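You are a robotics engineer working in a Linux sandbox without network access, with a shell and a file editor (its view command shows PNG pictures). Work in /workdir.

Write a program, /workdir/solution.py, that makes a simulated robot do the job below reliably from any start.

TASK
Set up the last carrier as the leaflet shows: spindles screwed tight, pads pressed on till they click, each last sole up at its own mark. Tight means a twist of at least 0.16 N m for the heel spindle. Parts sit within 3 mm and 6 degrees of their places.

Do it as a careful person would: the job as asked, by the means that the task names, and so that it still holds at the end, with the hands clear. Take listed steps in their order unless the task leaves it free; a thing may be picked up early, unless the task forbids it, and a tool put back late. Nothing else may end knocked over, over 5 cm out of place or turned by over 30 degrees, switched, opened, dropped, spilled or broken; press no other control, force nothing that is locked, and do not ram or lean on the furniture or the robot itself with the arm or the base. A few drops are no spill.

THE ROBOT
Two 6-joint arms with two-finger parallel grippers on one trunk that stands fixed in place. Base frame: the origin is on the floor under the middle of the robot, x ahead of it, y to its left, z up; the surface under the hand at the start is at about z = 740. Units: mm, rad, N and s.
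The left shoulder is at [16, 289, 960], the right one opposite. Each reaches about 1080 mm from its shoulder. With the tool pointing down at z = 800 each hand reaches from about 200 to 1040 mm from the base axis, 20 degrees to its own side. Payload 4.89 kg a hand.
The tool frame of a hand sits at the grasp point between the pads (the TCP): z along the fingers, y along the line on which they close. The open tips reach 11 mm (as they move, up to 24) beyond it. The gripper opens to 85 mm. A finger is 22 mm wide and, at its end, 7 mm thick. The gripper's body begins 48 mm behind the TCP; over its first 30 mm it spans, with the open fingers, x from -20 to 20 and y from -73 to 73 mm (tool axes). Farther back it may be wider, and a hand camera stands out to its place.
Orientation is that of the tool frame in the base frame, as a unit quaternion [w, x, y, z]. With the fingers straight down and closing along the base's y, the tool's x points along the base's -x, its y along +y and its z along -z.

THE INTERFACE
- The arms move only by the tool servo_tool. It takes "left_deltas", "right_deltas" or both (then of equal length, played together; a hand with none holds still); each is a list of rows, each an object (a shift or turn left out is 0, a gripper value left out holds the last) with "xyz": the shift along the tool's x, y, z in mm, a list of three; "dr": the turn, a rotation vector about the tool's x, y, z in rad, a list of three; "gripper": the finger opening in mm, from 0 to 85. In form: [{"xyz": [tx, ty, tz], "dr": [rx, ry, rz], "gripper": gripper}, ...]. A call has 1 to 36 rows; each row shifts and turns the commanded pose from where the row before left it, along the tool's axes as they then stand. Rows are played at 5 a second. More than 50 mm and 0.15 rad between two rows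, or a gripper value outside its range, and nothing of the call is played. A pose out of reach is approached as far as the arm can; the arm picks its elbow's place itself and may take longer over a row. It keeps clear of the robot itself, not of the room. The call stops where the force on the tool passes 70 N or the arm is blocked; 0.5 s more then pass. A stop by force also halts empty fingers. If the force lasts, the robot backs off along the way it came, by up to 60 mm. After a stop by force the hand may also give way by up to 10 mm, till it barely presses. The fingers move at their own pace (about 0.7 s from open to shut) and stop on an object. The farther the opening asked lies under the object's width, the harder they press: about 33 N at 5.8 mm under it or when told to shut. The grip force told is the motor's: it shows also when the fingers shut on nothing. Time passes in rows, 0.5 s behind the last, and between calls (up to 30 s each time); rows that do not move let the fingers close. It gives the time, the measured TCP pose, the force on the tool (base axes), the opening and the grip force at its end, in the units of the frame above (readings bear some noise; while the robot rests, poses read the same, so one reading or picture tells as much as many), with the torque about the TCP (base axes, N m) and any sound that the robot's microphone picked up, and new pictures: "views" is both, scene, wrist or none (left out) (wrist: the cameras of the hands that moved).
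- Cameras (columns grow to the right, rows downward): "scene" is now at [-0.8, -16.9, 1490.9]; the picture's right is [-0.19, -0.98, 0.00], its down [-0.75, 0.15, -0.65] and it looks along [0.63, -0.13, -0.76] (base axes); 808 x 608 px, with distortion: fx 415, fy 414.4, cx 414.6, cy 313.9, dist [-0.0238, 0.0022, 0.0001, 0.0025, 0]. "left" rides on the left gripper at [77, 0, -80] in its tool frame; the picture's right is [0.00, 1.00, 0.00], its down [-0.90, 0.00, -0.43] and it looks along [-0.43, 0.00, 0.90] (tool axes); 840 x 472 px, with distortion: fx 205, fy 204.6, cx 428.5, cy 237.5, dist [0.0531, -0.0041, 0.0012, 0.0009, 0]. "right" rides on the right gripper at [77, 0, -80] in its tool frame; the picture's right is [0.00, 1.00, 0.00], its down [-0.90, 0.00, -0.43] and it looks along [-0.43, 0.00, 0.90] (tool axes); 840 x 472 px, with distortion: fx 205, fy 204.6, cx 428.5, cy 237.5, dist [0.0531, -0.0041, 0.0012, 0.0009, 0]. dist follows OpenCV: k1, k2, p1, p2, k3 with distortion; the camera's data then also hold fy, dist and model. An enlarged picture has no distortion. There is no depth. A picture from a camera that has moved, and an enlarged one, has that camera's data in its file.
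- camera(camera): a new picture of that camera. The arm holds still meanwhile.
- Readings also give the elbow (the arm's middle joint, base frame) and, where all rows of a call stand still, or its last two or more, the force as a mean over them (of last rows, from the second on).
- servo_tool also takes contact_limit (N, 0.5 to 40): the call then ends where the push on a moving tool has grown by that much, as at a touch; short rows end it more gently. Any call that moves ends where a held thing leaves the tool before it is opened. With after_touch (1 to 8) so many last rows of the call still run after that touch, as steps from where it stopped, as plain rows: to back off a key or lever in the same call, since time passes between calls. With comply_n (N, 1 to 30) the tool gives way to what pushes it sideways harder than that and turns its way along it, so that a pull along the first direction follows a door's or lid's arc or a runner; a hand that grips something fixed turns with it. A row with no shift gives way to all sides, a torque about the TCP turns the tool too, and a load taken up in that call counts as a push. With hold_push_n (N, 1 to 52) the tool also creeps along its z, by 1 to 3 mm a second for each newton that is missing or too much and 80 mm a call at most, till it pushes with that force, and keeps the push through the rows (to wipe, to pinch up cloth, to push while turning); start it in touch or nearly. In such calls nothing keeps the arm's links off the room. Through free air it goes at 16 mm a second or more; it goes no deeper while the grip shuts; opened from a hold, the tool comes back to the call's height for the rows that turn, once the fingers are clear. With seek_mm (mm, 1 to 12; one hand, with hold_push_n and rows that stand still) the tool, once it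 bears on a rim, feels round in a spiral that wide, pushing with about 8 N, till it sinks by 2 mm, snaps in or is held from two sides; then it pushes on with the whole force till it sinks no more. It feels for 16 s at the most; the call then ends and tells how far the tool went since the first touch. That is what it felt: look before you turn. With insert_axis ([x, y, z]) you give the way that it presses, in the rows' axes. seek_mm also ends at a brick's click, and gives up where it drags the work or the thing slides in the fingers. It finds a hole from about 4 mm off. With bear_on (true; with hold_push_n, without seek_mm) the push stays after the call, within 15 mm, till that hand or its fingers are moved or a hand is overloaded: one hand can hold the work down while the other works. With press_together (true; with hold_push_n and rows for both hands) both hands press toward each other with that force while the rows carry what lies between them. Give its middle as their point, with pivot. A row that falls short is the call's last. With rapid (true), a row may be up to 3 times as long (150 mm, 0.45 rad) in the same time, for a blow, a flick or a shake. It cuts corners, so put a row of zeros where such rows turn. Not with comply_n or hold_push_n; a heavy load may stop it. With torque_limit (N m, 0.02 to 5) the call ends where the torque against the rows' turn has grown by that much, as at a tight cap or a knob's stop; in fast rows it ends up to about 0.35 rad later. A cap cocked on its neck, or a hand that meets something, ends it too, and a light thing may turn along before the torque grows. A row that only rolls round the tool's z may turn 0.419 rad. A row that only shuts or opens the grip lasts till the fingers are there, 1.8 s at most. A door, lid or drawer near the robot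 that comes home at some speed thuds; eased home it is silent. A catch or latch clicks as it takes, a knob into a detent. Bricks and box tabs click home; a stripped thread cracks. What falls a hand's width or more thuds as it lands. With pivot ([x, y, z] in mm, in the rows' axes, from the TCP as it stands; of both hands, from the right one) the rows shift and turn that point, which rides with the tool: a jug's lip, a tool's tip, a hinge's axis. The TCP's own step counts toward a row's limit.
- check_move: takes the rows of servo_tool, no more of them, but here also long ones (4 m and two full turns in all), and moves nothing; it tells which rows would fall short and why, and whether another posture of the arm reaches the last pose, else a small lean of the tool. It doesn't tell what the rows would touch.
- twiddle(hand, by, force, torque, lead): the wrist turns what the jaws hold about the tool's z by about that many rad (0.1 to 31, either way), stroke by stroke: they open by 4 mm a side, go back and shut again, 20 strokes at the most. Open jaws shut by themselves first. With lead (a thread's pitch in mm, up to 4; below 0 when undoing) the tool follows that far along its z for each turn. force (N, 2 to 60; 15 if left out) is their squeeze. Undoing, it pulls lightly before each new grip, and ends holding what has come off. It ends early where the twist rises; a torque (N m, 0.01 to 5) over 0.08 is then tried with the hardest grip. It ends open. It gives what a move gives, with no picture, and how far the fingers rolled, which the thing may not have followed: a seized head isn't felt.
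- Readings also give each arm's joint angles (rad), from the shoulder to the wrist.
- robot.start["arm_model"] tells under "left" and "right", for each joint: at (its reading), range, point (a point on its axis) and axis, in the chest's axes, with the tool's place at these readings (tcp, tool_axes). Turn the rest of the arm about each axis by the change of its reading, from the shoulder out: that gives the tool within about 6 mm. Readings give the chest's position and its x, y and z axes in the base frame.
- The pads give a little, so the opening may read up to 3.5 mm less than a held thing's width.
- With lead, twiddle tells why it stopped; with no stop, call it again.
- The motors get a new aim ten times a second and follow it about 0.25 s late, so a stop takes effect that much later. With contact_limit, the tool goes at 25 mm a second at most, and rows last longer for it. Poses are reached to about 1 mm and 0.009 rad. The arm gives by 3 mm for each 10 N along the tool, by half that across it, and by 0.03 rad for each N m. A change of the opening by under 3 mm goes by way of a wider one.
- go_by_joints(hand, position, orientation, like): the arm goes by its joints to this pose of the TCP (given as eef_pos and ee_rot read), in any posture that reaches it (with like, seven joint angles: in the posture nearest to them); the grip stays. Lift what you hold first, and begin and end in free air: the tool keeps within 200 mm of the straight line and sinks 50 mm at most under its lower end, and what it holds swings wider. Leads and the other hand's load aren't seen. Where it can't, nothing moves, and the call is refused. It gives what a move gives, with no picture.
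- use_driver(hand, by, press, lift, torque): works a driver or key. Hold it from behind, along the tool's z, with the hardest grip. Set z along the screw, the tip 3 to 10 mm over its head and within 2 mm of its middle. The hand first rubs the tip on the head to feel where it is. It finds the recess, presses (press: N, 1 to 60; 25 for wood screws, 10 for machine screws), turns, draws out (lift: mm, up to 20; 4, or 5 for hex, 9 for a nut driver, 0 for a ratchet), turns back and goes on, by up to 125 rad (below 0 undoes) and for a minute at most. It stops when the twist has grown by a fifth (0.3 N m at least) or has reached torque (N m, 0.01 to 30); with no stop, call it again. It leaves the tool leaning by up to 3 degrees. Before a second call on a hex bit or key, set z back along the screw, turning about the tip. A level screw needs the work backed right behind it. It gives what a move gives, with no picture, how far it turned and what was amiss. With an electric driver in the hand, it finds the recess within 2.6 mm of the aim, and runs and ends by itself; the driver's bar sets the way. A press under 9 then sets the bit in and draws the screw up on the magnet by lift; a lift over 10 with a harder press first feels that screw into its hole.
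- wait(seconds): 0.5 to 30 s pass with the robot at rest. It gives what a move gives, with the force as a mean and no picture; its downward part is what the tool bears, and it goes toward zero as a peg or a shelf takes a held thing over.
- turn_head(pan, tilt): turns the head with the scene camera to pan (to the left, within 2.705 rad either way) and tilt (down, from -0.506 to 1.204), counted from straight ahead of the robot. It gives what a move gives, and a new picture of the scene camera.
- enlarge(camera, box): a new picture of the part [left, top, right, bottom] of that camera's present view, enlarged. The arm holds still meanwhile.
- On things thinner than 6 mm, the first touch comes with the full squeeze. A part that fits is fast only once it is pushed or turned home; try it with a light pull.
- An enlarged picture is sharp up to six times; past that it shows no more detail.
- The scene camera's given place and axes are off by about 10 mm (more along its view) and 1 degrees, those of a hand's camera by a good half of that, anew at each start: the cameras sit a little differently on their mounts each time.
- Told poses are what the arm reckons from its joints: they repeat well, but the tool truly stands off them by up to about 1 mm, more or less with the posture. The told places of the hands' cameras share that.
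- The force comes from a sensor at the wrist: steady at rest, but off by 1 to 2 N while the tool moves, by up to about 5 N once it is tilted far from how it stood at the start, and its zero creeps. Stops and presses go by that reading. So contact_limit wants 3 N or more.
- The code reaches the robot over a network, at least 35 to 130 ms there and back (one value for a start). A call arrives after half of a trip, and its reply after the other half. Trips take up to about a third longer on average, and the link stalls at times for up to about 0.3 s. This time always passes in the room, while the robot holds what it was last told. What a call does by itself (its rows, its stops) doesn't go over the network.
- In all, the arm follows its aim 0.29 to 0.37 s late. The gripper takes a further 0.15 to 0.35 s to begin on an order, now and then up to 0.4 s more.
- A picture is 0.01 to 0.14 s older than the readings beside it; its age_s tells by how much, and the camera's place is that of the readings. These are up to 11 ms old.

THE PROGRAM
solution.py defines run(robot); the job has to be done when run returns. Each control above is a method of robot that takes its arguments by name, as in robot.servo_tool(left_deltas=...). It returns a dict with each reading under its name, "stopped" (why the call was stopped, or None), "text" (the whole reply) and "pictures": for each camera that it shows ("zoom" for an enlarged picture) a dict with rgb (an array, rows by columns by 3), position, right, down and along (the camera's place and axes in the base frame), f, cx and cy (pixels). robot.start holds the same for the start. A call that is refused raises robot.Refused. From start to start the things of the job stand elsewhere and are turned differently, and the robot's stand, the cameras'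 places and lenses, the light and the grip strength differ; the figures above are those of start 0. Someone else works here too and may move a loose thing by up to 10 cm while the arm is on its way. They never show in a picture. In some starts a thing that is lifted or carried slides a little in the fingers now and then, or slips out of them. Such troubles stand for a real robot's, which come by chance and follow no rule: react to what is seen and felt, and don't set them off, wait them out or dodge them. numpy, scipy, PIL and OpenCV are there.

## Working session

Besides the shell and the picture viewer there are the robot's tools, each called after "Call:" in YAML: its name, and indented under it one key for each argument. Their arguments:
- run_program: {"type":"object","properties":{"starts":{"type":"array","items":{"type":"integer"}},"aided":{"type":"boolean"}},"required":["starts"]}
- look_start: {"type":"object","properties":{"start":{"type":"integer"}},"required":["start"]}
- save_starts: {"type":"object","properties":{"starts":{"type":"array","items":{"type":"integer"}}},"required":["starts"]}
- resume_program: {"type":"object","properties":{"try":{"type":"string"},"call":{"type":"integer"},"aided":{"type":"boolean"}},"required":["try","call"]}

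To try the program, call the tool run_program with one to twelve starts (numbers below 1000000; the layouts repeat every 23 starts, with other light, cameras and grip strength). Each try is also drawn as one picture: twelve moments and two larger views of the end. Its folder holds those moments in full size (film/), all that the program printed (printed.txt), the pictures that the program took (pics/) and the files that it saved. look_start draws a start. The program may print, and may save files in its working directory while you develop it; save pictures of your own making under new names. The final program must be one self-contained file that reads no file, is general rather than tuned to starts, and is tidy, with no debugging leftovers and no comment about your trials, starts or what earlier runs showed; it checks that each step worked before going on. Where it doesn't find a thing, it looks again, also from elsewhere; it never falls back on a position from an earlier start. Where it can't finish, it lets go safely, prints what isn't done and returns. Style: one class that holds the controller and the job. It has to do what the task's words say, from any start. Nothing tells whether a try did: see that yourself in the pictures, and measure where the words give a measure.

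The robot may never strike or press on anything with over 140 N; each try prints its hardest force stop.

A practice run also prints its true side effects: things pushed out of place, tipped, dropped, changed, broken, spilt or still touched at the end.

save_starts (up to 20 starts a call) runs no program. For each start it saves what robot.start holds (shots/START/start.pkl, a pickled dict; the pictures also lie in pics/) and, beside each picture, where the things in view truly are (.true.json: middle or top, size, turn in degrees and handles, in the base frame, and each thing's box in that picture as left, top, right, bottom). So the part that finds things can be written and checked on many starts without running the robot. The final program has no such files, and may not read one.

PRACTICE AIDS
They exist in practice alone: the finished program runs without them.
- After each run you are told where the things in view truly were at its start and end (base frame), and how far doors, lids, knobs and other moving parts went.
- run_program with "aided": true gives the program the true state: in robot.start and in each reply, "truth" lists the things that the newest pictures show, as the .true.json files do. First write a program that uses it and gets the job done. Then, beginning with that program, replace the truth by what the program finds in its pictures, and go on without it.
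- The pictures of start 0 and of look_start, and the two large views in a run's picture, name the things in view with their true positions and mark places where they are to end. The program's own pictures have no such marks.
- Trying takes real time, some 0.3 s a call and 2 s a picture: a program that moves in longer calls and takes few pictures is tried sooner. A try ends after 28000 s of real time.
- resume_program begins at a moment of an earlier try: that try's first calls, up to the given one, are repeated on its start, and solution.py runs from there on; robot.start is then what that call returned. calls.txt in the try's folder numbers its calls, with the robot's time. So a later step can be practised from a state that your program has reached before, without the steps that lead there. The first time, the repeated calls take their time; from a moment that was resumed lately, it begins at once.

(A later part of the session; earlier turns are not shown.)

```bash
cd /workdir && cat src/p4_survey*
```

```text
    # ---------------------------------------------------------------- finding the parts

    def view_from_above(self, point, distance, span, turn=0.):
        """Takes a free hand's camera over the point, the picture's long side at that turn."""
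        options = []
        for hand, lean, yaw in itertools.product(HANDS, LEANS[::2] + LEANS[3::4], AROUND[::2]):
            T = downward([0, 0, 0], yaw, lean)
            T = shifted(T, point - apply(T @ self.mount[hand], np.array([0, -0.33, 0.94]) * distance))
            if self.load[hand] is None and self.headroom(T, hand_boxes(85)) > 120:
                cost = abs(lean) + 0.4 * abs(np.cos(yaw - turn)) + 0.15 * self.parked(hand) + self.strain(hand, T)
                options.append((cost, hand, T))
        cost, hand, T = cheapest(options)[:3]
        if cost == np.inf:
            raise RuntimeError('no camera gets over that place')
        self.park(OTHER[hand])
        self.travel(hand, T, grip=85)
        return self.look(hand, point, span)

    def bench_views(self):
        """Views that cover the bench, then further ones from other places."""
        for spots, turn in ((((-345, -50), (-120, -140), (120, -140), (345, -50)), 0),
                            (((-380, 20), (-300, -150), (0, -60), (300, -150), (380, 20)), 0.8),
                            (((-420, -80), (-170, 40), (0, -180), (170, 40), (420, -80)), -0.8),
                            (((-380, 150), (-120, 120), (120, 120), (380, 150)), 0)):
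            yield [self.view_from_above(np.array([x, y, 0.]), 390, 660, turn) for x, y in spots]

    def grounded(self, part, view):
        """The part's pose, moved along the line of sight till it rests on the plate, the mat or the table."""
        middle = apply(part.pose, part.middle)
        ray = middle - view.pose[:3, 3]
        floor = self.floor(middle) if outside(middle, *MAT_EDGES) > 12 else max(self.floor(middle), MAT)
        height = LYING_HEIGHT if part.kind == 'last' else middle[2] - skin(part, part.pose)[:, 2].min()
        return shifted(part.pose, ray / ray[2] * (floor + height - middle[2]))

    def settle(self, part, views, reach=4.):
        """Fits a part that rests on the bench, starting from its present pose."""
        if part.kind == 'last':
            part.pose = self.grounded(part, views[-1])
            return self.fit(part, views, [15, 15, 0.3, 0.01, 0.01, 0.2], 4 * reach)
        if abs(part.pose[2, 2]) < 0.6:
            part.pose = self.grounded(part, views[-1])
            free = [5, 0.1, 0.1] if len(views) > 1 else [0.05, 0.001, 0.001]
            return self.fit(part, views, [5, 5, *free, 0.15], reach)
        if part.kind != 'pad':
            return self.fit(part, views, [5, 5, 0.05, 0.001, 0.001, 0.1 if part.kind == 'tag' else 0.001], reach)
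        part.pose = pose(p=apply(part.pose, part.middle) - part.middle)
        spot, best = apply(self.grounded(part, views[-1]), part.middle), None
        for lean in [np.zeros(3)] + [0.5 * level(angle) for angle in AROUND[::4]]:
            leaning = lean.any()
            part.pose = pose(rot(lean), spot - 3 * leaning * UP) @ pose(p=-part.middle)
            slack = [5, 5, 0.3, 0.15, 0.15, 0.001] if leaning else [5, 5, 0.05, 0.001, 0.001, 0.001]
            quality = self.fit(part, views, slack, reach) - 0.06 * leaning
            if best is None or quality > best[0]:
                best = quality, part.pose
            if best[0] > 0.9:
                break
        part.pose = best[1]
        if self.shows_hole(part, views[-1]):
            part.pose = part.pose @ pose(rot(np.pi * EX), 2 * part.middle)
            self.fit(part, views, [2, 2, 0.05, 0.001, 0.001, 0.001], 2)
        return best[0]

    @staticmethod
    def shows_hole(pad, view):
        """Whether the upper face of the pad has the hole in it that belongs underneath."""
        rings = lathe([(2.5, pad.profile[-1][1]), (9, pad.profile[-1][1])])
        inner, outer = sample(view.rgb[..., 0], project(view, apply(pad.pose, rings[[0, -1]])))
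        return np.percentile(inner, 40) < 0.7 * np.percentile(outer, 30)

    def explained(self, part, view):
        """Whether a known part covers the middle of this one in the view."""
        middle = apply(part.pose, part.middle)
        near = 7 * view.f / np.linalg.norm(middle - view.pose[:3, 3])
        return any(np.linalg.norm(project(view, apply(other.pose, other.edges.at)) - project(view, middle),
                                  axis=1).min() < near for other in self.resting(part))

    def rests(self, part, fallen):
        """The ways in which a part may stand or lie."""
        if part.kind == 'last':
            return [lying((0, 0), yaw, side) for yaw in AROUND for side in (1, -1)]
        if fallen:
            height = MAT + part.width / 2
            return [pose(rot(yaw * UP) @ rot(np.pi / 2 * EX), height * UP) for yaw in AROUND]
        turns = AROUND[:12] - np.pi / 2 if part.kind == 'tag' else [0.]
        return [pose(rot(yaw * UP), part.stored * UP) for yaw in turns]

    def sightings(self, model, view, fallen):
        """Likely (quality, part, view) of parts like the model that the view shows and that are not yet known."""
        tried = []
        for T in self.scan(model, view, self.rests(model, fallen), 8. if model.kind == 'last' else 2.):
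            part = moved(model, T)
            middle = apply(T, part.middle)
            if len(tried) < 12 and all(np.linalg.norm(middle - other) > part.middle[2] + 8 for other in tried):
                tried.append(middle)
                if not self.explained(part, view):
                    yield self.settle(part, [view]), part, view

    def discover(self, views, fallen=False):
        """Finds lost parts in the views, the clearest first; tells whether none is left."""
        for kind, colour in (('last', 'yellow'), ('last', 'blue'), ('pad', 'red'), ('tag', 'orange'),
                             ('spindle', 'yellow'), ('post', None)):
            lost = [part for part in self.parts if part.lost and (part.kind, part.colour) == (kind, colour)]
            seen = [sighting for view in views if lost for sighting in self.sightings(lost[0], view, fallen)]
            for quality, part, view in sorted(seen, key=lambda sighting: -sighting[0]):
                if (lost and quality > (0.6 if colour else 0.72)
                        and self.has_colour(part, view) and not self.explained(part, view)):
                    vars(lost.pop(0)).update(pose=part.pose, lost=False)
        return not any(part.lost for part in self.parts)

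    def read_feet(self, views):
        """Reads which last is for which foot and which mark names which; tells whether all was legible."""
        lasts = [part for part in self.parts if part.kind == 'last']
        flank = grid((-60, 0), (-15, 48), 0.5)[..., [0, 2, 1]]
        letters = [self.ink(views, apply(last.pose, flank + 18 * np.sign(last.pose[2, 1]) * EY)) for last in lasts]
        marks = []
        for x in COLUMNS:
            label = grid((x - 22, MARK_ROW - 11), (x + 22, MARK_ROW + 11), 2)
            colours = np.concatenate([sample(view.rgb, project(view, label)) for view in views])
            marks.append(Record(colour=max(LAST_SCALE, key=lambda colour: tint(colours, colour).sum()), column=x,
                                ink=self.ink(views, grid((x + 1, MARK_ROW - 12), (x + 23, MARK_ROW + 12), 0.5))))
        if None in letters + [mark.ink for mark in marks]:
            return False
        for last, letter in zip(lasts, letters):
            last.ink = letter
        for colour, things in itertools.product(LAST_SCALE, (lasts, marks)):
            pair = sorted((thing for thing in things if thing.colour == colour), key=lambda thing: thing.ink)
            if len(pair) != 2:
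                return False
            pair[0].foot, pair[1].foot = 'LR'
        for last in lasts:
            vars(last).update(vars(new_part('last', last.pose, last.colour, last.foot)))
            self.settle(last, views, 1.5)
            last.column = next(mark.column for mark in marks if (mark.colour, mark.foot) == (last.colour, last.foot))
        return True

    def survey(self, views):
        """Finds all parts, and notes the racks that they stand in."""
        for fresh in self.bench_views():
            views = views + fresh
            if self.discover(fresh) and self.read_feet(views):
                break
        else:
            raise RuntimeError('not all parts and marks were made out')
        for kind in ('spindle', 'post'):
            feet = [part.pose[:3, 3] * [1, 1, 0] for part in self.parts if part.kind == kind]
            a, b = max(itertools.combinations(feet, 2), key=lambda ends: np.linalg.norm(ends[1] - ends[0]))
            rack = block(np.linalg.norm(b - a) / 2 + 20, 18, MAT, RACK_TOP)
            self.fixtures.append(apply(pose(rot(heading(b - a) * UP), (a + b) / 2), rack))
        self.fixtures += [apply(part.pose, block(28, 12, MAT - HOLDER_TOP, 0))
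                          for part in self.parts if part.kind == 'tag']

    def review(self, view):
        """Takes those loose parts for lost that the view should show and does not."""
        for part in self.resting():
            twin_lost = any(other.lost and (other.kind, other.colour) == ('last', part.colour) for other in self.parts)
            if (not part.placed and not twin_lost and self.in_sight(view, skin(part, part.pose)).mean() > 0.9
                    and not self.explained(part, view) and self.settle(moved(part, part.pose), [view]) < 0.35):
                part.lost = True

    def search(self, part):
        """Looks for a part that is no longer where it was, near that place first."""
        part.lost, part.placed = True, False
        spot = np.r_[np.clip(part.pose[:2, 3], BENCH[0] + 100, BENCH[1] - 100), 0]
        near = ([self.view_from_above(spot, 330, 600, turn)] for turn in (0, 1.2))
        for views in itertools.chain(near, self.bench_views()):
            self.review(views[0])
            if self.discover(views) or self.discover(views, fallen=True):
                return
        if part.lost:
            raise RuntimeError(f'a {part.kind} was not found again')

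    def follow_plate(self):
        """Looks whether the plate still lies where it did, and shifts all that is on it if not."""
        view = self.view_from_above(self.plate[:3, 3], 420, 760)
        plate, slack = new_part('plate', self.plate), [8, 8, 0.01, 0.001, 0.001, 0.05]
        quality = self.fit(plate, [view], slack, 8)
        if quality < 0.5:
            turns = [self.plate @ pose(rot(turn * UP)) for turn in np.linspace(-0.4, 0.4, 17)]
            for T in self.scan(plate, view, turns, 6.)[:6]:
                other = moved(plate, T)
                quality, plate = max((quality, plate), (self.fit(other, [view], slack, 10), other),
                                     key=lambda fit: fit[0])
        shift = plate.pose @ inv(self.plate)
        if quality > 0.5 and np.linalg.norm(apply(shift @ self.plate, HOLES) - apply(self.plate, HOLES), axis=1).max() > 3:
            self.plate = plate.pose
            for part in self.parts:
                if part.placed:
                    part.pose, part.seat, part.grip = shift @ part.pose, shift @ part.seat, shift @ part.grip
```

```bash
cd /workdir && cat src/p5_parts*
```

```text
    # ---------------------------------------------------------------- picking and setting small parts

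    def crowding(self, hand, poses, opening, points):
        """A cost for little room around the hand at these poses; infinite where it or the arm would touch."""
        room = self.clearance(poses, hand_boxes(opening), points)
        return np.inf if room < 1.5 or self.arm_room(hand, poses[:1], points) < 0 else 0.04 * max(0, 9 - room)

    def holds(self, hand, part):
        """The ways to grip a small part where it is, as (cost, tool pose), the best first."""
        height, ahead = part.pinch
        pinch, axis = apply(part.pose, height * UP), part.pose[:3, 0 if part.kind == 'tag' else 2]
        points, options = self.obstacles(part), []
        for lean, yaw in itertools.product(LEANS, heading(axis) + AROUND):
            T = downward(pinch, yaw, lean) @ pose(p=-ahead * UP)
            askew = abs(T[:3, 1] @ axis)
            if askew > 0.14:
                continue
            floor = min(self.headroom(T, hand_boxes(width)) for width in (part.width, part.opening))
            corner = np.array([11 * np.clip(lean / 0.4, -1, 1), 0, finger_reach(part.width) - ahead])
            share = max(0, 2.5 - floor) / -(T[2, :3] @ corner)
            T = T @ pose(p=-share * corner)
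            cost = abs(lean) + 2 * askew + self.strain(hand, T, shifted(T, (part.stub[1] + 25) * UP))
            if share < 0.75 and cost < np.inf:
                cost += self.crowding(hand, [shifted(T, rise * UP) for rise in (0, 20, 40, 60)], part.opening, points)
                options.append((cost, T))
        return sorted((option for option in options if option[0] < np.inf), key=lambda option: option[0])

    def setting(self, hand, part, in_hand, seat):
        """The best (cost, pose of the part) for setting a part that is held like this on its seat."""
        points, best = self.obstacles(part), (np.inf, None)
        for spin in [0.] if part.kind in ('tag', 'last') else AROUND:
            goal = seat @ pose(rot(spin * UP))
            T = goal @ inv(in_hand)
            if tilt(T) > 1.1 or self.headroom(T, hand_boxes(part.width)) < 0.5:
                continue
            cost = tilt(T) + self.strain(hand, T, shifted(T, (part.depth + 20) * UP))
            if cost < best[0]:
                cost += self.crowding(hand, [shifted(T, rise * UP) for rise in (0, 20, 40)], part.opening, points)
            if cost < best[0] and part.kind == 'spindle':
                cost += 0.3 * max(0, 5.4 - self.stroke(hand, shifted(T, part.depth * UP), seat, 1, points))
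            if cost < best[0]:
                best = cost, goal
        return best

    def plan(self, part, seat):
        """The (cost, hand, tool pose) of the best grip with which the part gets to its seat."""
        best = (np.inf, None, None)
        for hand in HANDS:
            tried = set()
            for cost, T in self.holds(hand, part):
                cost, in_hand = cost + 0.2 * self.parked(hand), inv(T) @ part.pose
                angle = round(20 * np.arctan2(in_hand[0, 2], -in_hand[2, 2]))
                if angle not in tried and cost < best[0]:
                    tried.add(angle)
                    best = cheapest([best, (cost + self.setting(hand, part, in_hand, seat)[0], hand, T)])
        return best

    def plan_turn(self, part, seat):
        """A way to lay a fallen or overturned part on its side so that it can be brought to its seat."""
        points, options = self.obstacles(part), []
        spots = grid((-390, -165), (390, 75), 30).reshape(-1, 3)
        spots = spots[np.abs(outside(apply(inv(self.plate), spots), -PLATE_HALF, PLATE_HALF)) > 40]
        room = KDTree(points[points[:, 2] > 1, :2]).query(spots[:, :2])[0].clip(0, 90)
        spots = spots[np.argsort(np.linalg.norm(spots, axis=1) / 20 - room)[:5]]
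        spots[:, 2] = self.floor(spots) + part.width / 2
        for hand in HANDS:
            grips = [(cost, T, inv(T) @ part.pose) for cost, T in self.holds(hand, part)]
            for cost, T, in_hand in [grip for grip in grips if abs(grip[2][0, 2]) > 0.6][:2]:
                lean = -np.arctan(in_hand[2, 2] / in_hand[0, 2])
                for spot, yaw in itertools.product(spots, AROUND[::2]):
                    B = downward(spot, yaw, lean) @ pose(p=-apply(in_hand, part.pinch[0] * UP))
                    if self.headroom(B, hand_boxes(part.width)) > 1:
                        options.append((cost + self.strain(hand, B, shifted(B, 50 * UP)), hand, T, B, B @ in_hand))
        for cost, hand, T, B, place in sorted(options, key=lambda option: option[0]):
            if (cost < np.inf and self.crowding(hand, [B, shifted(B, 30 * UP)], part.opening, points) < np.inf
                    and self.plan(moved(part, place), seat)[0] < np.inf):
                return Record(part=part, giver=hand, grip=T, place=B)
        return None

    def hover(self, hand, T, rise, grip=None):
        """Takes the hand over the pose T, with the other arm out of the way."""
        self.park(OTHER[hand])
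        over = self.raised(hand, T, T[2, 3] + rise)
        if over is None:
            raise RuntimeError(f'the {hand} arm cannot get over its goal')
        self.travel(hand, over, grip)

    def view_of(self, hand, part):
        return self.look(hand, apply(part.pose, part.middle), 2.2 * np.ptp(part.rings, axis=(0, 1)).max() + 80)

    def approach(self, hand, part, T):
        """Looks at a part from over the grip T and gives the grip as corrected; None if the part lies otherwise."""
        before, views = part.pose, []
        rise = max(75 if part.kind == 'last' else 60, 120 - T[2, 3])
        fallen = part.kind != 'last' and abs(before[2, 2]) < 0.6
        for aside in (70, 0) if fallen else (0,):
            self.hover(hand, shifted(T, aside * T[:3, 1]), rise, part.opening)
            views.append(self.view_of(hand, part))
        if self.settle(part, views) < 0.55 or not self.has_colour(part, views[-1]):
            part.pose = before
            self.search(part)
            return None
        shift = apply(part.pose, part.middle) - apply(before, part.middle)
        if np.linalg.norm(shift) > 10 or part.pose[:3, 2] @ before[:3, 2] < 0.98:
            return None
        T = shifted(T, shift) if part.kind == 'pad' or fallen else part.pose @ inv(before) @ T
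        self.move(hand, shifted(T, 55 * UP), shifted(T, 48 * UP), step=15)
        return T

    def pick(self, hand, part, T):
        """Grips a part with the tool at about T and lifts it; tells whether it did."""
        T = self.approach(hand, part, T)
        if T is None:
            return False
        if self.feel(hand, T, 7):
            self.rise(hand, 60)
            self.search(part)
            return False
        self.move(hand, T)
        part.in_hand = inv(self.tcp(hand)) @ part.pose
        if self.take(hand, part):
            return True
        self.fingers(hand, part.opening)
        self.rise(hand, 60)
        return False

    def take(self, hand, part):
        """Shuts the fingers on the part and lifts it out; tells whether it came along."""
        if not self.gripping(part, self.fingers(hand, max(0, part.width - 12))):
            return False
        part.source = part.pose
        self.load[hand] = part
        if part.kind != 'last':
            middle = apply(part.in_hand, part.pinch[0] * UP)
            axis = part.in_hand[:3, 1 if part.kind == 'tag' else 2]
            square = np.cross(axis, EY) * np.sign(axis[1]) if part.kind == 'tag' else axis[1] * np.cross(EY, axis)
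            part.in_hand = pose(rot(square), middle * [1, 0, 1]) @ pose(p=-middle) @ part.in_hand
        self.rise(hand, 50 if part.kind == 'last' else part.stub[1] + 25, step=8)
        return True

    @staticmethod
    def gripping(part, opening):
        low, high = (44, 74) if part.kind == 'last' else (max(part.width - 4, 2), part.width + 3)
        return low < opening < high

    def sight_load(self, hand, views, slack, slides=((0, 0),), reach=4., way=None):
        """The best (quality, pose in the tool) of the held part, fitted from these slides (along the way, turn)."""
        part, tool = self.load[hand], self.tcp(hand)
        forward = unit(np.cross(tool[:3, 1], UP if way is None else -way))
        axes = pose(np.array([forward, tool[:3, 1], np.cross(forward, tool[:3, 1])]).T, apply(tool, 12 * UP))
        fits = []
        for drop, turn in slides:
            part.pose = axes @ twist([0, 0, -drop, 0, turn, 0]) @ inv(axes) @ tool @ part.in_hand
            fits.append((self.fit(part, views, slack, reach, axes), inv(tool) @ part.pose))
        return max(fits, key=lambda fit: fit[0])

    def require_hold(self, hand):
        if not self.gripping(self.load[hand], self.opening(hand)):
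            raise RuntimeError(f'the {self.load[hand].kind} slipped out of the fingers')

    def check_hold(self, hand, view):
        """Makes sure that the hand still holds its part, and allows for a slide; tells whether it slid."""
        part = self.load[hand]
        self.require_hold(hand)
        if part.kind == 'tag':
            return False
        quality, _ = self.sight_load(hand, [view], [0.3, 1, 1.5, 0.002, 0.02, 0.002], reach=3.)
        if quality > 0.8:
            return False
        turns = (0,) if part.kind == 'pad' else (0, -0.2, 0.2)
        better, in_hand = self.sight_load(hand, [view], [0.3, 1, 3, 0.03, 0.1 if turns[-1] else 0.002, 0.002],
                                          itertools.product(range(0, 46, 5), turns))
        if better < quality + 0.12 or np.linalg.norm(skin(part, in_hand) - skin(part, part.in_hand), axis=1).max() < 4:
            return False
        part.in_hand = in_hand
        return True

    def relocate(self, target, view):
        """Fits a hole or a part on the plate to the view; once the plate has been checked, it may stay unseen."""
        expected = target.pose
        if self.fit(target, [view], UPRIGHT, 4) < 0.5:
            target.pose = expected
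            if not self.troubles:
                raise RuntimeError(f'the {target.kind} is not seen in its place')

    def line_up(self, hand, target, seat):
        """Brings the held part just over its seat on the target; gives the tool's pose with the part seated."""
        part = self.load[hand]
        for _ in range(4):
            cost, goal = self.setting(hand, part, part.in_hand, target.pose @ seat)
            if cost == np.inf:
                raise RuntimeError(f'the {part.kind} cannot be set in as it is held')
            T = goal @ inv(part.in_hand)
            back = -50 * np.clip(0.4 + T[2, 0], 0, 1) * level(heading(T[:3, 0])) * (part.kind != 'last')
            hovers = [shifted(T, (part.depth + rise) * UP + share * back)
                      for rise in (40, 20) for share in (1, 0.5, 0)]
            self.travel(hand, max(hovers, key=lambda hover: self.reachable(hand, hover)))
            view = self.look(hand, (goal[:3, 3] + 2 * apply(self.tcp(hand), 5 * UP)) / 3,
                             500 if part.kind == 'last' else 250)
            if self.check_hold(hand, view):
                continue
            expected = target.pose
            if part.kind not in ('tag', 'last'):
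                self.relocate(target, view)
            T = shifted(T, (target.pose - expected)[:3, 3])
            self.move(hand, shifted(T, (self.tcp(hand) - T)[2, 3] * UP), step=20)
            if not self.feel(hand, shifted(T, (part.depth + 7) * UP), 6):
                return T
            drop = (self.tcp(hand) - T)[2, 3] - part.depth - 1
            part.in_hand = inv(T) @ shifted(T @ part.in_hand, -drop * UP)
            self.rise(hand, 30)
        raise RuntimeError(f'the {part.kind} does not stay put in the fingers')

    @staticmethod
    def likeliest(T, misses):
        """The pose near T at which an opening most likely is, given the places where it was missed."""
        spots = grid((-6, -6), (6, 6), 0.25).reshape(-1, 3)
        odds = np.exp(-np.linalg.norm(spots, axis=1) / 1.3)
        for miss in misses:
            odds *= 1 - 0.95 * np.exp(-(np.linalg.norm((T[:3, 3] + spots - miss)[:, :2], axis=1) / 1.1) ** 3)
        return shifted(T, spots[odds.argmax()])

    def seek(self, hand, force, width):
        down = (-UP @ self.tcp(hand)[:3, :3]).tolist()
        self.servo(hand, [STILL] * 3, hold_push_n=force, seek_mm=width, insert_axis=down)

    def insert(self, hand, T, force, enough):
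        """Lowers the held part till it is in by enough mm, feeling round where it stands on the rim."""
        part, misses = self.load[hand], []

        def height():
            return self.tcp(hand)[2, 3] - T[2, 3]

        while len(misses) < 30:
            spot = self.likeliest(T, misses)
            over = shifted(spot, (height() + 4 if misses else part.depth + 5) * UP)
            self.move(hand, shifted(self.tcp(hand), (over - self.tcp(hand))[2, 3] * UP), over, step=4)
            self.feel(hand, shifted(spot, -3 * UP), force, step=2)
            if height() > part.depth - enough and part.kind != 'pad' and len(misses) % 8 == 0:
                self.seek(hand, 10, 6)
            self.require_hold(hand)
            if height() < part.depth - enough:
                return
            misses.append(self.tcp(hand)[:3, 3])
        raise RuntimeError(f'the {part.kind} does not go in')

    def press(self, hand, T, force):
        """Pushes straight down, to a little under the height of T at the most."""
        self.feel(hand, shifted(self.tcp(hand), ((T - self.tcp(hand))[2, 3] - force / 3 - 2) * UP), force, step=2)

    def let_go(self, hand, T, placed=True):
        """Opens the fingers on a part that is now at T, and gives the part."""
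        part, self.load[hand] = self.load[hand], None
        vars(part).update(pose=T, seat=T, placed=placed, hand=hand, grip=self.tcp(hand))
        self.fingers(hand, SOLE_OPENING if placed and part.kind == 'last' else part.opening)
        return part

    def lay_down(self, hand, place):
        """Lays what the hand holds on the bench and lets go of it."""
        T = place @ inv(self.load[hand].in_hand)
        self.hover(hand, T, 50)
        self.move(hand, shifted(T, 50 * UP), shifted(T, 35 * UP), step=15)
        self.require_hold(hand)
        self.feel(hand, shifted(T, -12 * UP), 5, step=3)
        self.let_go(hand, place, placed=False)
        self.rise(hand, 60)

    def seen_at(self, part, T, view):
        """Whether the view shows a part that was set near T; its pose then is the one seen."""
        part.pose, last = T, part.kind == 'last'
        anchor = part.thimble if last else np.zeros(3)
        slack = [2, 2, 3, 0.03, 0.02, 0.15] if last else [2, 2, 0.05, 0.001, 0.001, 0.01]
        quality = self.fit(part, [view], slack, 12 if last else 3, pose(p=apply(T, anchor)))
        if quality > 0.55 and np.linalg.norm(apply(part.pose - T, anchor)) < (6 if last else 3):
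            return True
        part.pose = T
        return False

    def confirm(self, part):
        """Backs away from a part that was set, and looks whether it sits on its seat."""
        hand = part.hand
        self.rise(hand, max(0, part.grip[2, 3] + 65 - self.tcp(hand)[2, 3]))
        if part.kind == 'tag':
            spot = part.seat[:3, 3] + 130 * UP
            views = (downward(spot, side * np.pi / 2, lean) for lean in LEANS for side in (1, -1))
            self.travel(hand, min(views, key=lambda T: tilt(T) + self.strain(hand, T)))
        if not self.seen_at(part, part.seat, self.view_of(hand, part)):
            raise RuntimeError(f'the {part.kind} is not seen on its seat')

    def fetch(self, kind, seat):
        """Gets a free part of that kind into a hand that can set it on the seat, a stray one first."""
        for _ in range(8):
            for hand, part in self.load.items():
                if part is not None:
                    return hand, part
            free = [part for part in self.resting() if part.kind == kind and not part.placed]
            cost, hand, T, part = cheapest((cost + 3 * (part.source is None), hand, T, part)
                                           for part in free for cost, hand, T in [self.plan(part, seat)])
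            if cost < np.inf:
                self.pick(hand, part, T)
                continue
            way = next(filter(None, (self.plan_turn(part, seat) for part in free)), None)
            if way is None:
                break
            if self.pick(way.giver, way.part, way.grip):
                self.lay_down(way.giver, way.place @ way.part.in_hand)
        raise RuntimeError(f'no {kind} can be brought there')

    # ---------------------------------------------------------------- spindles

    def stroke(self, hand, T, seat, sense, points):
        """How far the tool can go round the seat's axis from T, clockwise for sense 1."""
        boxes = hand_boxes(KINDS['spindle'].opening)
        for angle in np.arange(0, 6.2, 0.15):
            turned = seat @ pose(rot(-sense * (angle + 0.15) * UP)) @ inv(seat) @ T
            if not self.reachable(hand, turned, margin=0.04) or self.clearance([turned], boxes, points) < 3:
                return angle
        return angle

    def turning_rows(self, hand, seat, angle, feed):
        """Rows that take the tool clockwise round the seat's axis and down by feed mm a turn."""
        T = self.tcp(hand)
        upright = T[2, 2] < -0.9995
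        count = int(np.ceil(abs(angle) / (0.41 if upright else 0.14)))
        step = angle / count
        if upright:
            return [{'dr': [0, 0, step], 'xyz': [0, 0, feed * step / 2 / np.pi]}] * count
        screw = pose(rot(-step * UP), -feed * step / 2 / np.pi * UP)
        return self.rows((T, seat @ screw @ inv(seat) @ T), 50, 0.15) * count

    def lifting_force(self, hand):
        return self.call('servo_tool', **{hand + '_deltas': [STILL] * 3})[hand + '_contact_force'][2]

    def engage(self, hand, T):
        """Starts the held spindle's thread, which shows in that it then resists a light pull."""
        part = self.load[hand]
        points, misses = self.obstacles(), []
        while len(misses) < 12:
            spot = self.likeliest(T, misses)
            self.move(hand, shifted(spot, (part.depth + 4) * UP), step=4)
            free = self.lifting_force(hand)
            if not self.feel(hand, shifted(spot, 4 * UP), 4, step=1.5):
                raise RuntimeError('the spindle does not meet the plate')
            seat = pose(p=apply(self.tcp(hand) @ part.in_hand, [0, 0, 0]) * [1, 1, 0])
            angle = self.stroke(hand, self.tcp(hand), seat, 1, points)
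            press = {'xyz': (-1.2 * UP @ self.tcp(hand)[:3, :3]).tolist()}
            self.servo(hand, [press] + self.turning_rows(hand, seat, angle, 0.8 * PITCH))
            low = self.tcp(hand)
            self.servo(hand, [{'xyz': (1.2 * UP @ low[:3, :3]).tolist()}] * 3)
            if self.lifting_force(hand) < free - 3:
                self.servo(hand, [{'xyz': (-2.4 * UP @ low[:3, :3]).tolist()}, STILL])
                return
            misses += [spot[:3, 3]] * 2
            self.move(hand, shifted(low, 6 * UP))
            self.servo(hand, self.turning_rows(hand, seat, -angle, 0) + [STILL])
        raise RuntimeError('the thread does not catch')

    def screw_home(self, spindle):
        """Runs a started spindle down, stroke by stroke, and tightens it."""
        hand, seat, points, (height, ahead) = spindle.hand, spindle.seat, self.obstacles(spindle), spindle.pinch
        options = []
        for lean, yaw in itertools.product(LEANS[:7], AROUND):
            T = downward(seat[:3, 3] + (spindle.pose[2, 3] + height) * UP, yaw, lean) @ pose(p=-ahead * UP)
            if self.reachable(hand, T, shifted(T, 10 * UP), margin=0.04) and cheapest(options)[0] > -5.5:
                options.append((abs(lean) - self.stroke(hand, T, seat, 1, points), T))
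        cost, start = cheapest(options)[:2]
        if cost > -1:
            raise RuntimeError('no room to turn the spindle')
        angle = self.stroke(hand, start, seat, 1, points)
        if max(tilt(start), tilt(self.tcp(hand))) > 0.03:
            self.rise(hand, 25)
            self.travel(hand, shifted(start, 10 * UP))
        else:
            self.wind_back(hand, seat, start)
        self.move(hand, start, step=5)
        for _ in range(int(55 / angle) + 1):
            if not self.gripping(spindle, self.fingers(hand, spindle.width - 3.5) - 1.5):
                raise RuntimeError('the spindle is not between the fingers')
            tight = self.servo(hand, self.turning_rows(hand, seat, angle, PITCH), torque_limit=0.1)['stopped']
            sunk = min((start - self.tcp(hand))[2, 3], spindle.pose[2, 3] + 1)
            start, spindle.pose = shifted(start, -sunk * UP), shifted(spindle.pose, -sunk * UP)
            self.fingers(hand, spindle.width + 9)
            self.wind_back(hand, seat, start)
            self.move(hand, start, step=5)
            if spindle.pose[2, 3] < (4 if tight else 0.5) and self.tighten(hand, spindle, seat):
                return self.confirm(spindle)
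        raise RuntimeError('the spindle does not get tight')

    def wind_back(self, hand, seat, start):
        angle = (heading(start[:3, 1]) - heading(self.tcp(hand)[:3, 1]) + 0.2) % (2 * np.pi) - 0.2
        if angle > 0.05:
            self.servo(hand, self.turning_rows(hand, seat, -angle, 0))

    def tighten(self, hand, part, seat):
        """Twists with the hardest grip, step by step; tells whether the twist came up."""
        zero = np.mean([self.servo(hand, [STILL])[hand + '_moment'][2] for _ in range(3)])
        start = self.tcp(hand)
        self.fingers(hand, part.width - 12)
        twists = [0.]
        while len(twists) < 22 and np.mean(twists[-2:]) < 0.27:
            rows = self.turning_rows(hand, seat, 0.02 if max(twists) > 0.1 else 0.04, PITCH)
            twists.append(self.servo(hand, rows + [STILL])[hand + '_moment'][2] - zero)
            if len(twists) > 8 and max(twists) < 0.1:
                break
        self.fingers(hand, part.width + 9)
        if np.mean(sorted(twists)[-3:]) > 0.21 or np.mean(twists[-2:]) >= 0.27:
            return True
        self.move(hand, start)
        return False

    def set_spindle(self, column):
        hole = new_part('hole', self.plate @ pose(p=[column, SPINDLE_ROW, 0]))
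        hand, spindle = self.fetch('spindle', hole.pose)
        self.engage(hand, self.line_up(hand, hole, np.eye(4)))
        held = self.tcp(hand) @ spindle.in_hand
        self.let_go(hand, pose(p=(hole.pose + held)[:3, 3] * [0.5, 0.5, 0]))
        spindle.pose = shifted(spindle.seat, (spindle.depth - 1) * UP)
        return spindle

    # ---------------------------------------------------------------- posts, pads and the tag

    def set_post(self, column):
        hole = new_part('hole', self.plate @ pose(p=[column, POST_ROW, 0]))
        hand, _ = self.fetch('post', hole.pose)
        self.insert(hand, self.line_up(hand, hole, np.eye(4)), 9, 5)
        return self.let_go(hand, hole.pose)

    def placed_at(self, kind, x, y):
        for part in self.parts:
            if part.kind == kind and part.placed and np.linalg.norm((inv(self.plate) @ part.pose)[:2, 3] - [x, y]) < 20:
                return part
        raise RuntimeError(f'its {kind} is missing')

    def set_pad(self, column):
        post = self.placed_at('post', column, POST_ROW)
        shoulder = pose(p=post.profile[1][1] * UP)
        hand, _ = self.fetch('pad', post.pose @ shoulder)
        T = self.line_up(hand, post, shoulder)
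        self.sounds = ''
        self.insert(hand, T, 10, 3)
        if not self.clicked():
            self.press(hand, T, 16)
        return self.let_go(hand, post.pose @ shoulder)

    def click_home(self, pad):
        """Presses on a pad that has not clicked yet."""
        top = apply(pad.seat, pad.profile[-1][1] * UP)
        if not self.clicked() and not self.press_on(pad.hand, top, (22, 35), lambda _: self.clicked()):
            raise RuntimeError('the pad did not click')
        self.confirm(pad)

    def clicked(self):
        return 'click' in self.sounds or 'snap' in self.sounds

    def press_on(self, hand, point, forces, done):
        """Presses on a point with the tips of the shut fingers, harder each time, till done(tips' height)."""
        T = self.tcp(hand)
        tips = apply(T, corners(hand_boxes(0)[[0, 4]]))
        lowest = tips[tips[:, 2] < tips[:, 2].min() + 1.5].mean(0)
        T = shifted(T, point - lowest)
        self.rise(hand, max(0, T[2, 3] + 28 - self.tcp(hand)[2, 3]))
        self.move(hand, shifted(T, 28 * UP), grip=0)
        self.move(hand, shifted(T, 20 * UP))
        for force in forces:
            self.feel(hand, shifted(T, -20 * UP), force, step=2)
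            if done((self.tcp(hand) - T)[2, 3]):
                break
        else:
            force = None
        self.move(hand, shifted(T, 20 * UP))
        self.fingers(hand, 60)
        return force is not None

    def set_tag(self):
        slot = new_part('slot', self.plate @ pose(p=SLOT))
        hand, part = self.fetch('tag', shifted(slot.pose, SLOT_TOP * UP))
        T = self.line_up(hand, slot, pose(p=[0, SLOT_RIM, SLOT_TOP]))
        if self.feel(hand, shifted(T, (part.depth - 4) * UP), 4, step=2):
            T = shifted(T, ((self.tcp(hand) - T)[2, 3] - part.depth) * UP)
        self.insert(hand, shifted(T, -SLOT_RIM * slot.pose[:3, 1]), 6, 5)
        return self.let_go(hand, shifted(slot.pose, SLOT_TOP * UP))
```

```bash
cd /workdir && cat src/p6_lasts* src/p7_job* src/p9_end*
```

```text
    # ---------------------------------------------------------------- lasts

    def backed_off(self, last, grip):
        """The grip, drawn back till the gripper's body is clear of the last."""
        while self.clearance([grip], hand_boxes(85)[8:], last.rings.reshape(-1, 3)) < 3:
            grip = grip @ pose(p=-1.5 * UP)
        return grip

    def side_grips(self, last, leans):
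        """Grips (lean, tool in the last's frame) across sole and instep of a lying last; lean is toward the heel."""
        up = np.sign(last.pose[2, 1])
        for lean, flip in itertools.product(leans, (0, np.pi)):
            R = (rot(up * lean * UP) @ np.array([EX, up * UP, -up * EY]).T
                 @ rot(0.2 * up * max(lean, 0) * EX) @ rot((flip - 0.3 * up) * UP))
            grip = self.backed_off(last, pose(R, [16, 0, -20]))
            if abs(grip[1, 3]) < 7:
                yield lean, grip

    def sole_grips(self, last):
        """Grips (cost, tool in the last's frame) across the waist, from the side of the sole."""
        for x, lean, flip in itertools.product((-28, -36, -44, -52), (0, 0.15, 0.3, 0.45), (0, np.pi)):
            grip = self.backed_off(last, pose(rot(lean * EY) @ rot(flip * UP), [x, 0, -24]))
            yield (BALANCE - x) / 20, grip

    def lifting(self, hand, T, points):
        """The cost of taking or leaving a lying last with the tool at T."""
        cost = self.strain(hand, T, shifted(T, 55 * UP))
        if cost == np.inf or self.headroom(T, hand_boxes(60)) < 2:
            return np.inf
        return cost + self.crowding(hand, [shifted(T, rise * UP) for rise in (0, 20, 40, 60)], 85, points)

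    def hands_apart(self, side, sole):
        """The room between the two grippers while one takes the last from the other."""
        points = filled(np.concatenate([hand_boxes(52), hand_boxes(70)[:8]]), 7)
        way = [inv(side) @ sole @ pose(p=-back * UP) for back in (0, 15, 30, 60)]
        return self.clearance(way, hand_boxes(SOLE_OPENING), points)

    def meeting(self, giver, side, sole, points):
        """The best (cost, pose of the last) at which it can pass from one grip to the other."""
        options, back = [], pose(p=-90 * UP)
        for x, yaw, roll in itertools.product((-330, 0, 330), AROUND[::2], (0, -0.35, 0.35, -0.7, 0.7)):
            last = pose(rot(yaw * UP) @ rot((np.pi + roll) * EX), [x, -40, 215])
            A, B = last @ side, last @ sole
            if A[2, 2] < 0.05 and self.reachable(giver, A) and self.arm_room(giver, [A, A @ back], points) > 10:
                cost = (abs(roll) + 0.5 * (x == 0) + self.strain(giver, A, A @ back, other=B)
                        + self.strain(OTHER[giver], B, B @ back, other=A))
                options.append((cost, last))
        return cheapest(options)[:2]

    def plan_pass(self, last, seat):
        """The best way for one hand to lift the last and the other to set it on its seat, if there is one."""
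        points, options = self.obstacles(last), []
        for giver in HANDS:
            sides = [(abs(lean) + self.lifting(giver, last.pose @ side, points), side)
                     for lean, side in self.side_grips(last, (0, -0.2, -0.4, 0.2))]
            sides = [option for option in sides if option[0] < np.inf]
            soles = [(cost + self.setting(OTHER[giver], last, inv(sole), seat)[0], sole)
                     for cost, sole in (self.sole_grips(last) if sides else ())]
            options += [(a + b, giver, side, sole) for a, side in sides for b, sole in soles if b < np.inf]
        for _, giver, side, sole in sorted(options, key=lambda option: option[0]):
            if self.hands_apart(side, sole) > 5:
                cost, place = self.meeting(giver, side, sole, points)
                if cost < 1.5:
                    return Record(giver=giver, side=side, sole=sole, place=place)
        return None

    def room_on_mat(self, last, T, points):
        """How far a last that lies at T is from the mat's edges and all else."""
        hull = skin(last, T)[::3]
        plate = outside(apply(inv(self.plate), hull), -PLATE_HALF, PLATE_HALF).min()
        return min(plate, 25 - outside(hull, *MAT_EDGES).max(), points.query(hull, distance_upper_bound=30)[0].min())

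    def plan_relay(self, last, seat):
        """A way to lay the last down where it can be passed on from, if there is one."""
        points, start = self.obstacles(last), last.pose
        grips = [(abs(lean) + self.lifting(hand, start @ side, points), hand, side)
                 for lean, side in self.side_grips(last, (0, 0.2, 0.35, 0.5, 0.6, -0.3, -0.5)) for hand in HANDS]
        grips = sorted((grip for grip in grips if grip[0] < np.inf), key=lambda grip: grip[0])[:3]
        tree, options = KDTree(points), []
        for spot, yaw in itertools.product(LAST_SPOTS, AROUND if grips else ()):
            T = lying(spot, yaw, -np.sign(start[2, 1]))
            room = self.room_on_mat(last, T, tree)
            if room > 15:
                options += [(cost + self.lifting(hand, T @ side, points) - room / 50, hand, side, T)
                            for cost, hand, side in grips]
        for cost, hand, side, T in sorted(options, key=lambda option: option[0]):
            if cost < np.inf and self.plan_pass(moved(last, T), seat):
                return Record(giver=hand, side=side, sole=None, place=T)
        return None

    def heel_grips(self, last):
        """Grips (cost, tool pose) that reach flat over the heel of a lying last, round its waist and instep."""
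        up, hull = np.sign(last.pose[2, 1]), skin(last, last.pose)
        for x, yaw, lean in itertools.product((-6, -14, -22), (0.6, 0.75), (0.9, 1.)):
            T = downward(apply(last.pose, [x, 0, -7]), heading(last.pose[:3, 0]) + up * yaw, lean)
            T = T @ pose(rot((np.pi + 0.45 * up) * UP), -8 * UP)
            while self.clearance([T], hand_boxes(85), hull) < 1:
                T = shifted(T, UP)
            yield abs(x + 12) / 20 + abs(yaw - 0.75) + abs(lean - 1), T

    def plan_drag(self, last):
        """The best (cost, hand, grip, pull) for drawing a last toward the arm that is nearest to it."""
        hand = min(HANDS, key=lambda hand: np.linalg.norm(self.root(hand) - last.pose[:3, 3]))
        toward, points = unit((self.root(hand) - last.pose[:3, 3]) * [1, 1, 0]), self.obstacles(last)
        tree, options = KDTree(points), []
        pulls = [length * level(angle) for angle in AROUND for length in (30, 60, 90, 120)]
        pulls = [pull for pull in pulls if pull @ toward > 15
                 and min(self.room_on_mat(last, shifted(last.pose, s * pull), tree) for s in (0.5, 1)) > 10]
        for (cost, T), pull in itertools.product(self.heel_grips(last), pulls):
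            cost += self.strain(hand, T, shifted(T, 55 * UP), shifted(T, pull)) - pull @ toward / 50
            if cost < cheapest(options)[0]:
                way = [shifted(T, share * pull + rise * UP) for share in (0, 0.5, 1) for rise in (-5, 30)]
                options.append((cost + self.crowding(hand, way, 85, points), hand, T, pull))
        return cheapest(options)

    def drag(self, last):
        """Draws a last that is out of reach over the mat by its heel."""
        cost, hand, T, pull = self.plan_drag(last)
        if cost == np.inf:
            raise RuntimeError('the last is out of reach')
        T = self.approach(hand, last, T)
        if T is None:
            return
        self.feel(hand, shifted(T, -6 * UP), 5, step=3)
        self.move(hand, shifted(self.tcp(hand), 3 * UP))
        self.fingers(hand, 63)
        self.servo(hand, self.rows((self.tcp(hand), shifted(self.tcp(hand), pull)), 6, 1) + [STILL])
        self.fingers(hand, 85)
        self.rise(hand, 50)
        last.pose = shifted(last.pose, pull)
        self.search(last)

    def measure_last(self, hand):
        """Measures with both hands' cameras how this hand holds the last."""
        last, tool = self.load[hand], self.tcp(hand)
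        self.require_hold(hand)
        views = [self.look(camera, apply(tool @ last.in_hand, last.middle), 560) for camera in (hand, OTHER[hand])]
        for slides in ([(0, 0)], itertools.product((0, 12, 24), np.linspace(-0.9, 0.9, 13))):
            quality, in_hand = self.sight_load(hand, views, [8, 4, 8, 0.08, 0.15, 0.08], slides, 14., tool[:3, 2])
            if quality > 0.72:
                break
        if quality < 0.5:
            raise RuntimeError('the last is not seen in the hand')
        last.in_hand = in_hand

    def pass_last(self, last):
        """Passes the last from the hand that lifted it to the other, which takes it from the sole."""
        way = last.way
        giver, taker = way.giver, OTHER[way.giver]
        self.park(taker)
        self.travel(giver, way.place @ inv(last.in_hand))
        self.require_hold(giver)
        self.travel(taker, way.place @ way.sole @ pose(p=-80 * UP), grip=SOLE_OPENING)
        self.measure_last(giver)
        if self.hands_apart(inv(last.in_hand), way.sole) < 0:
            raise RuntimeError('the last has slid too far to be passed on')
        grip = self.tcp(giver) @ last.in_hand @ way.sole
        self.move(taker, grip @ pose(p=-70 * UP), grip @ pose(p=-40 * UP), step=15)
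        if self.feel(taker, grip, 6) or not self.gripping(last, self.fingers(taker, last.width - 12)):
            raise RuntimeError('the other hand did not get hold of the last')
        last.in_hand = inv(self.tcp(taker)) @ self.tcp(giver) @ last.in_hand
        self.load = {giver: None, taker: last}
        self.fingers(giver, 70)
        self.move(giver, self.tcp(giver) @ pose(p=-90 * UP), step=15)
        self.fingers(giver, 85)
        self.measure_last(taker)

    def bring_last(self, last, spindle, seat):
        """Gets the last sole up into the hand that can set it on the spindle, and gives that hand."""
        for _ in range(16):
            hand = self.holder(last)
            if hand is None:
                last.way = self.plan_pass(last, spindle.pose @ seat) or self.plan_relay(last, spindle.pose @ seat)
                if last.way is None:
                    self.drag(last)
                    continue
                if last.way.sole is not None:
                    self.inspect(OTHER[last.way.giver], spindle, spindle.pose @ seat @ last.way.sole)
                self.pick(last.way.giver, last, last.pose @ last.way.side)
            elif hand != last.way.giver:
                self.park(OTHER[hand])
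                return hand
            elif last.way.sole is None:
                self.lay_down(hand, last.way.place)
            else:
                self.pass_last(last)
        raise RuntimeError('the last cannot be brought within reach')

    def inspect(self, hand, part, T):
        """Fits a part on the plate in a view from over the tool pose T."""
        self.hover(hand, T, 50, 85)
        self.relocate(part, self.view_of(hand, part))

    def set_last(self):
        """Sets the last that is in hand, or else the nearest free one, on its spindle."""
        def remoteness(part):
            return self.holder(part) is None, min(np.linalg.norm(self.root(hand) - part.pose[:3, 3]) for hand in HANDS)

        last = min((part for part in self.parts if part.kind == 'last' and not part.placed), key=remoteness)
        spindle = self.placed_at('spindle', last.column, SPINDLE_ROW)
        R = self.plate[:3, :3] @ np.array([EY, EX, -UP]).T
        seat = inv(pose(spindle.pose[:3, :3])) @ pose(R, LAST_SEAT * UP - R @ last.thimble)
        hand = self.bring_last(last, spindle, seat)
        T = self.line_up(hand, spindle, seat)
        self.insert(hand, T, 4, 9)
        self.press(hand, T, 15)
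        return self.let_go(hand, spindle.pose @ seat)

    def seat_last(self, last):
        """Presses a last home on its spindle, and turns it straight where it sits askew."""
        hand = last.hand
        for _ in range(4):
            if not self.press_on(hand, apply(last.seat, HEEL), (12, 20, 32), lambda height: height < 2):
                raise RuntimeError('the last does not go down on its spindle')
            self.confirm(last)
            askew = rotvec(last.pose @ inv(last.seat))[2]
            if abs(askew) < ASKEW:
                return
            pin = pose(p=apply(last.seat, last.thimble))
            straight = last.seat @ inv(last.in_hand)
            grip = pin @ pose(rot(askew * UP)) @ inv(pin) @ straight
            self.move(hand, shifted(grip, 50 * UP), grip=SOLE_OPENING)
            self.feel(hand, grip, 6)
            self.fingers(hand, last.width - 8)
            self.move(hand, straight, turn=0.03)
            self.fingers(hand, SOLE_OPENING)
        raise RuntimeError('the last stays askew')

    # ---------------------------------------------------------------- the job

    def put_back(self, hand):
        """Sets a part down where it was taken from; a last that is sole up, where there is room."""
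        part = self.load[hand]
        if part.kind != 'last' or hand == part.way.giver:
            return self.lay_down(hand, part.source)
        tree = KDTree(self.obstacles())
        places = (pose(rot(yaw * UP) @ rot((np.pi + roll) * EX), [*spot, MAT + THIMBLE[2]])
                  for spot, yaw, roll in itertools.product(LAST_SPOTS, AROUND[::2], (0.3, -0.3)))
        self.lay_down(hand, min(places, key=lambda T: self.strain(hand, T @ inv(part.in_hand))
                                - self.room_on_mat(part, T, tree)))
        part.lost = True

    def free_hands(self):
        """Notes what has slipped out of the fingers, and draws the hands back from the work and each other."""
        for hand in sorted(HANDS, key=lambda hand: self.load[hand] is not None):
            part, T = self.load[hand], self.tcp(hand)
            if part is not None and not self.gripping(part, self.fingers(hand, part.width - 12)):
                part.pose, part.lost, self.load[hand] = T @ part.in_hand, True, None
            if self.load[hand] is None and not self.parked(hand):
                self.fingers(hand, self.opening(hand) + 16)
            if T[2, 3] < 170 or self.load[hand] is None and self.load[OTHER[hand]] and not self.parked(hand):
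                away = UP if T[2, 3] < 170 else -T[:3, 2]
                self.servo(hand, self.rows((T, shifted(T, 80 * away)), 5, 1), contact_limit=15)

    def take_stock(self, part):
        """Sorts things out after a trouble; tells whether the part, if one was set, is still in its place."""
        self.free_hands()
        for hand in HANDS:
            if self.load[hand] and len(self.troubles) % 2 == 0:
                self.put_back(hand)
        self.follow_plate()
        if part is not None and part.placed:
            view = self.view_from_above(apply(part.pose, part.middle), 260, 400, len(self.troubles))
            part.lost = not self.seen_at(part, part.pose, view)
        for stray in self.parts:
            if stray.lost:
                self.search(stray)
        if part is not None and part.placed:
            self.hover(part.hand, part.grip, 60, 60)
        return part is not None and part.placed

    def attempt(self, bring, finish):
        """Brings a part to its seat and finishes it there, taking stock and going on after a trouble."""
        self.troubles, part = [], None
        while len(self.troubles) < 7:
            try:
                if not (self.troubles and self.take_stock(part)):
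                    part = bring()
                return finish(part)
            except self.mishaps as trouble:
                self.troubles.append(trouble)
        raise self.troubles[-1]

    def steps(self):
        """The leaflet's steps as (name, bring, finish)."""
        rows = (('heel spindle', self.set_spindle, self.screw_home), ('toe post', self.set_post, self.confirm),
                ('toe pad', self.set_pad, self.click_home))
        return ([(f'{name} {number}', partial(bring, column), finish)
                 for name, bring, finish in rows for number, column in enumerate(COLUMNS, 1)]
                + [('lot tag', self.set_tag, self.confirm)]
                + [(f'last {number}', self.set_last, self.seat_last) for number in range(1, 5)])

    def prepare(self):
        self.find_plate()
        self.survey(self.calibrate('left') + self.calibrate('right'))

    def withdraw(self):
        """Puts down what the hands still hold, and takes them away from the bench."""
        chores = [self.free_hands] + [partial(self.put_back, hand) for hand in HANDS if self.load[hand]]
        for chore in chores + [partial(self.park, hand) for hand in HANDS]:
            try:
                chore()
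            except self.mishaps as trouble:
                print(f'While withdrawing: {trouble}.')

    def work(self):
        steps = self.steps()
        try:
            self.prepare()
            while steps:
                self.attempt(*steps[0][1:])
                steps.pop(0)
            print('The carrier is set up.')
        except self.mishaps as trouble:
            print(f'Stopped because {trouble}. Not done: {", ".join(step[0] for step in steps)}.')
        self.withdraw()


def run(robot):
    LastCarrierJob(robot).work()
```

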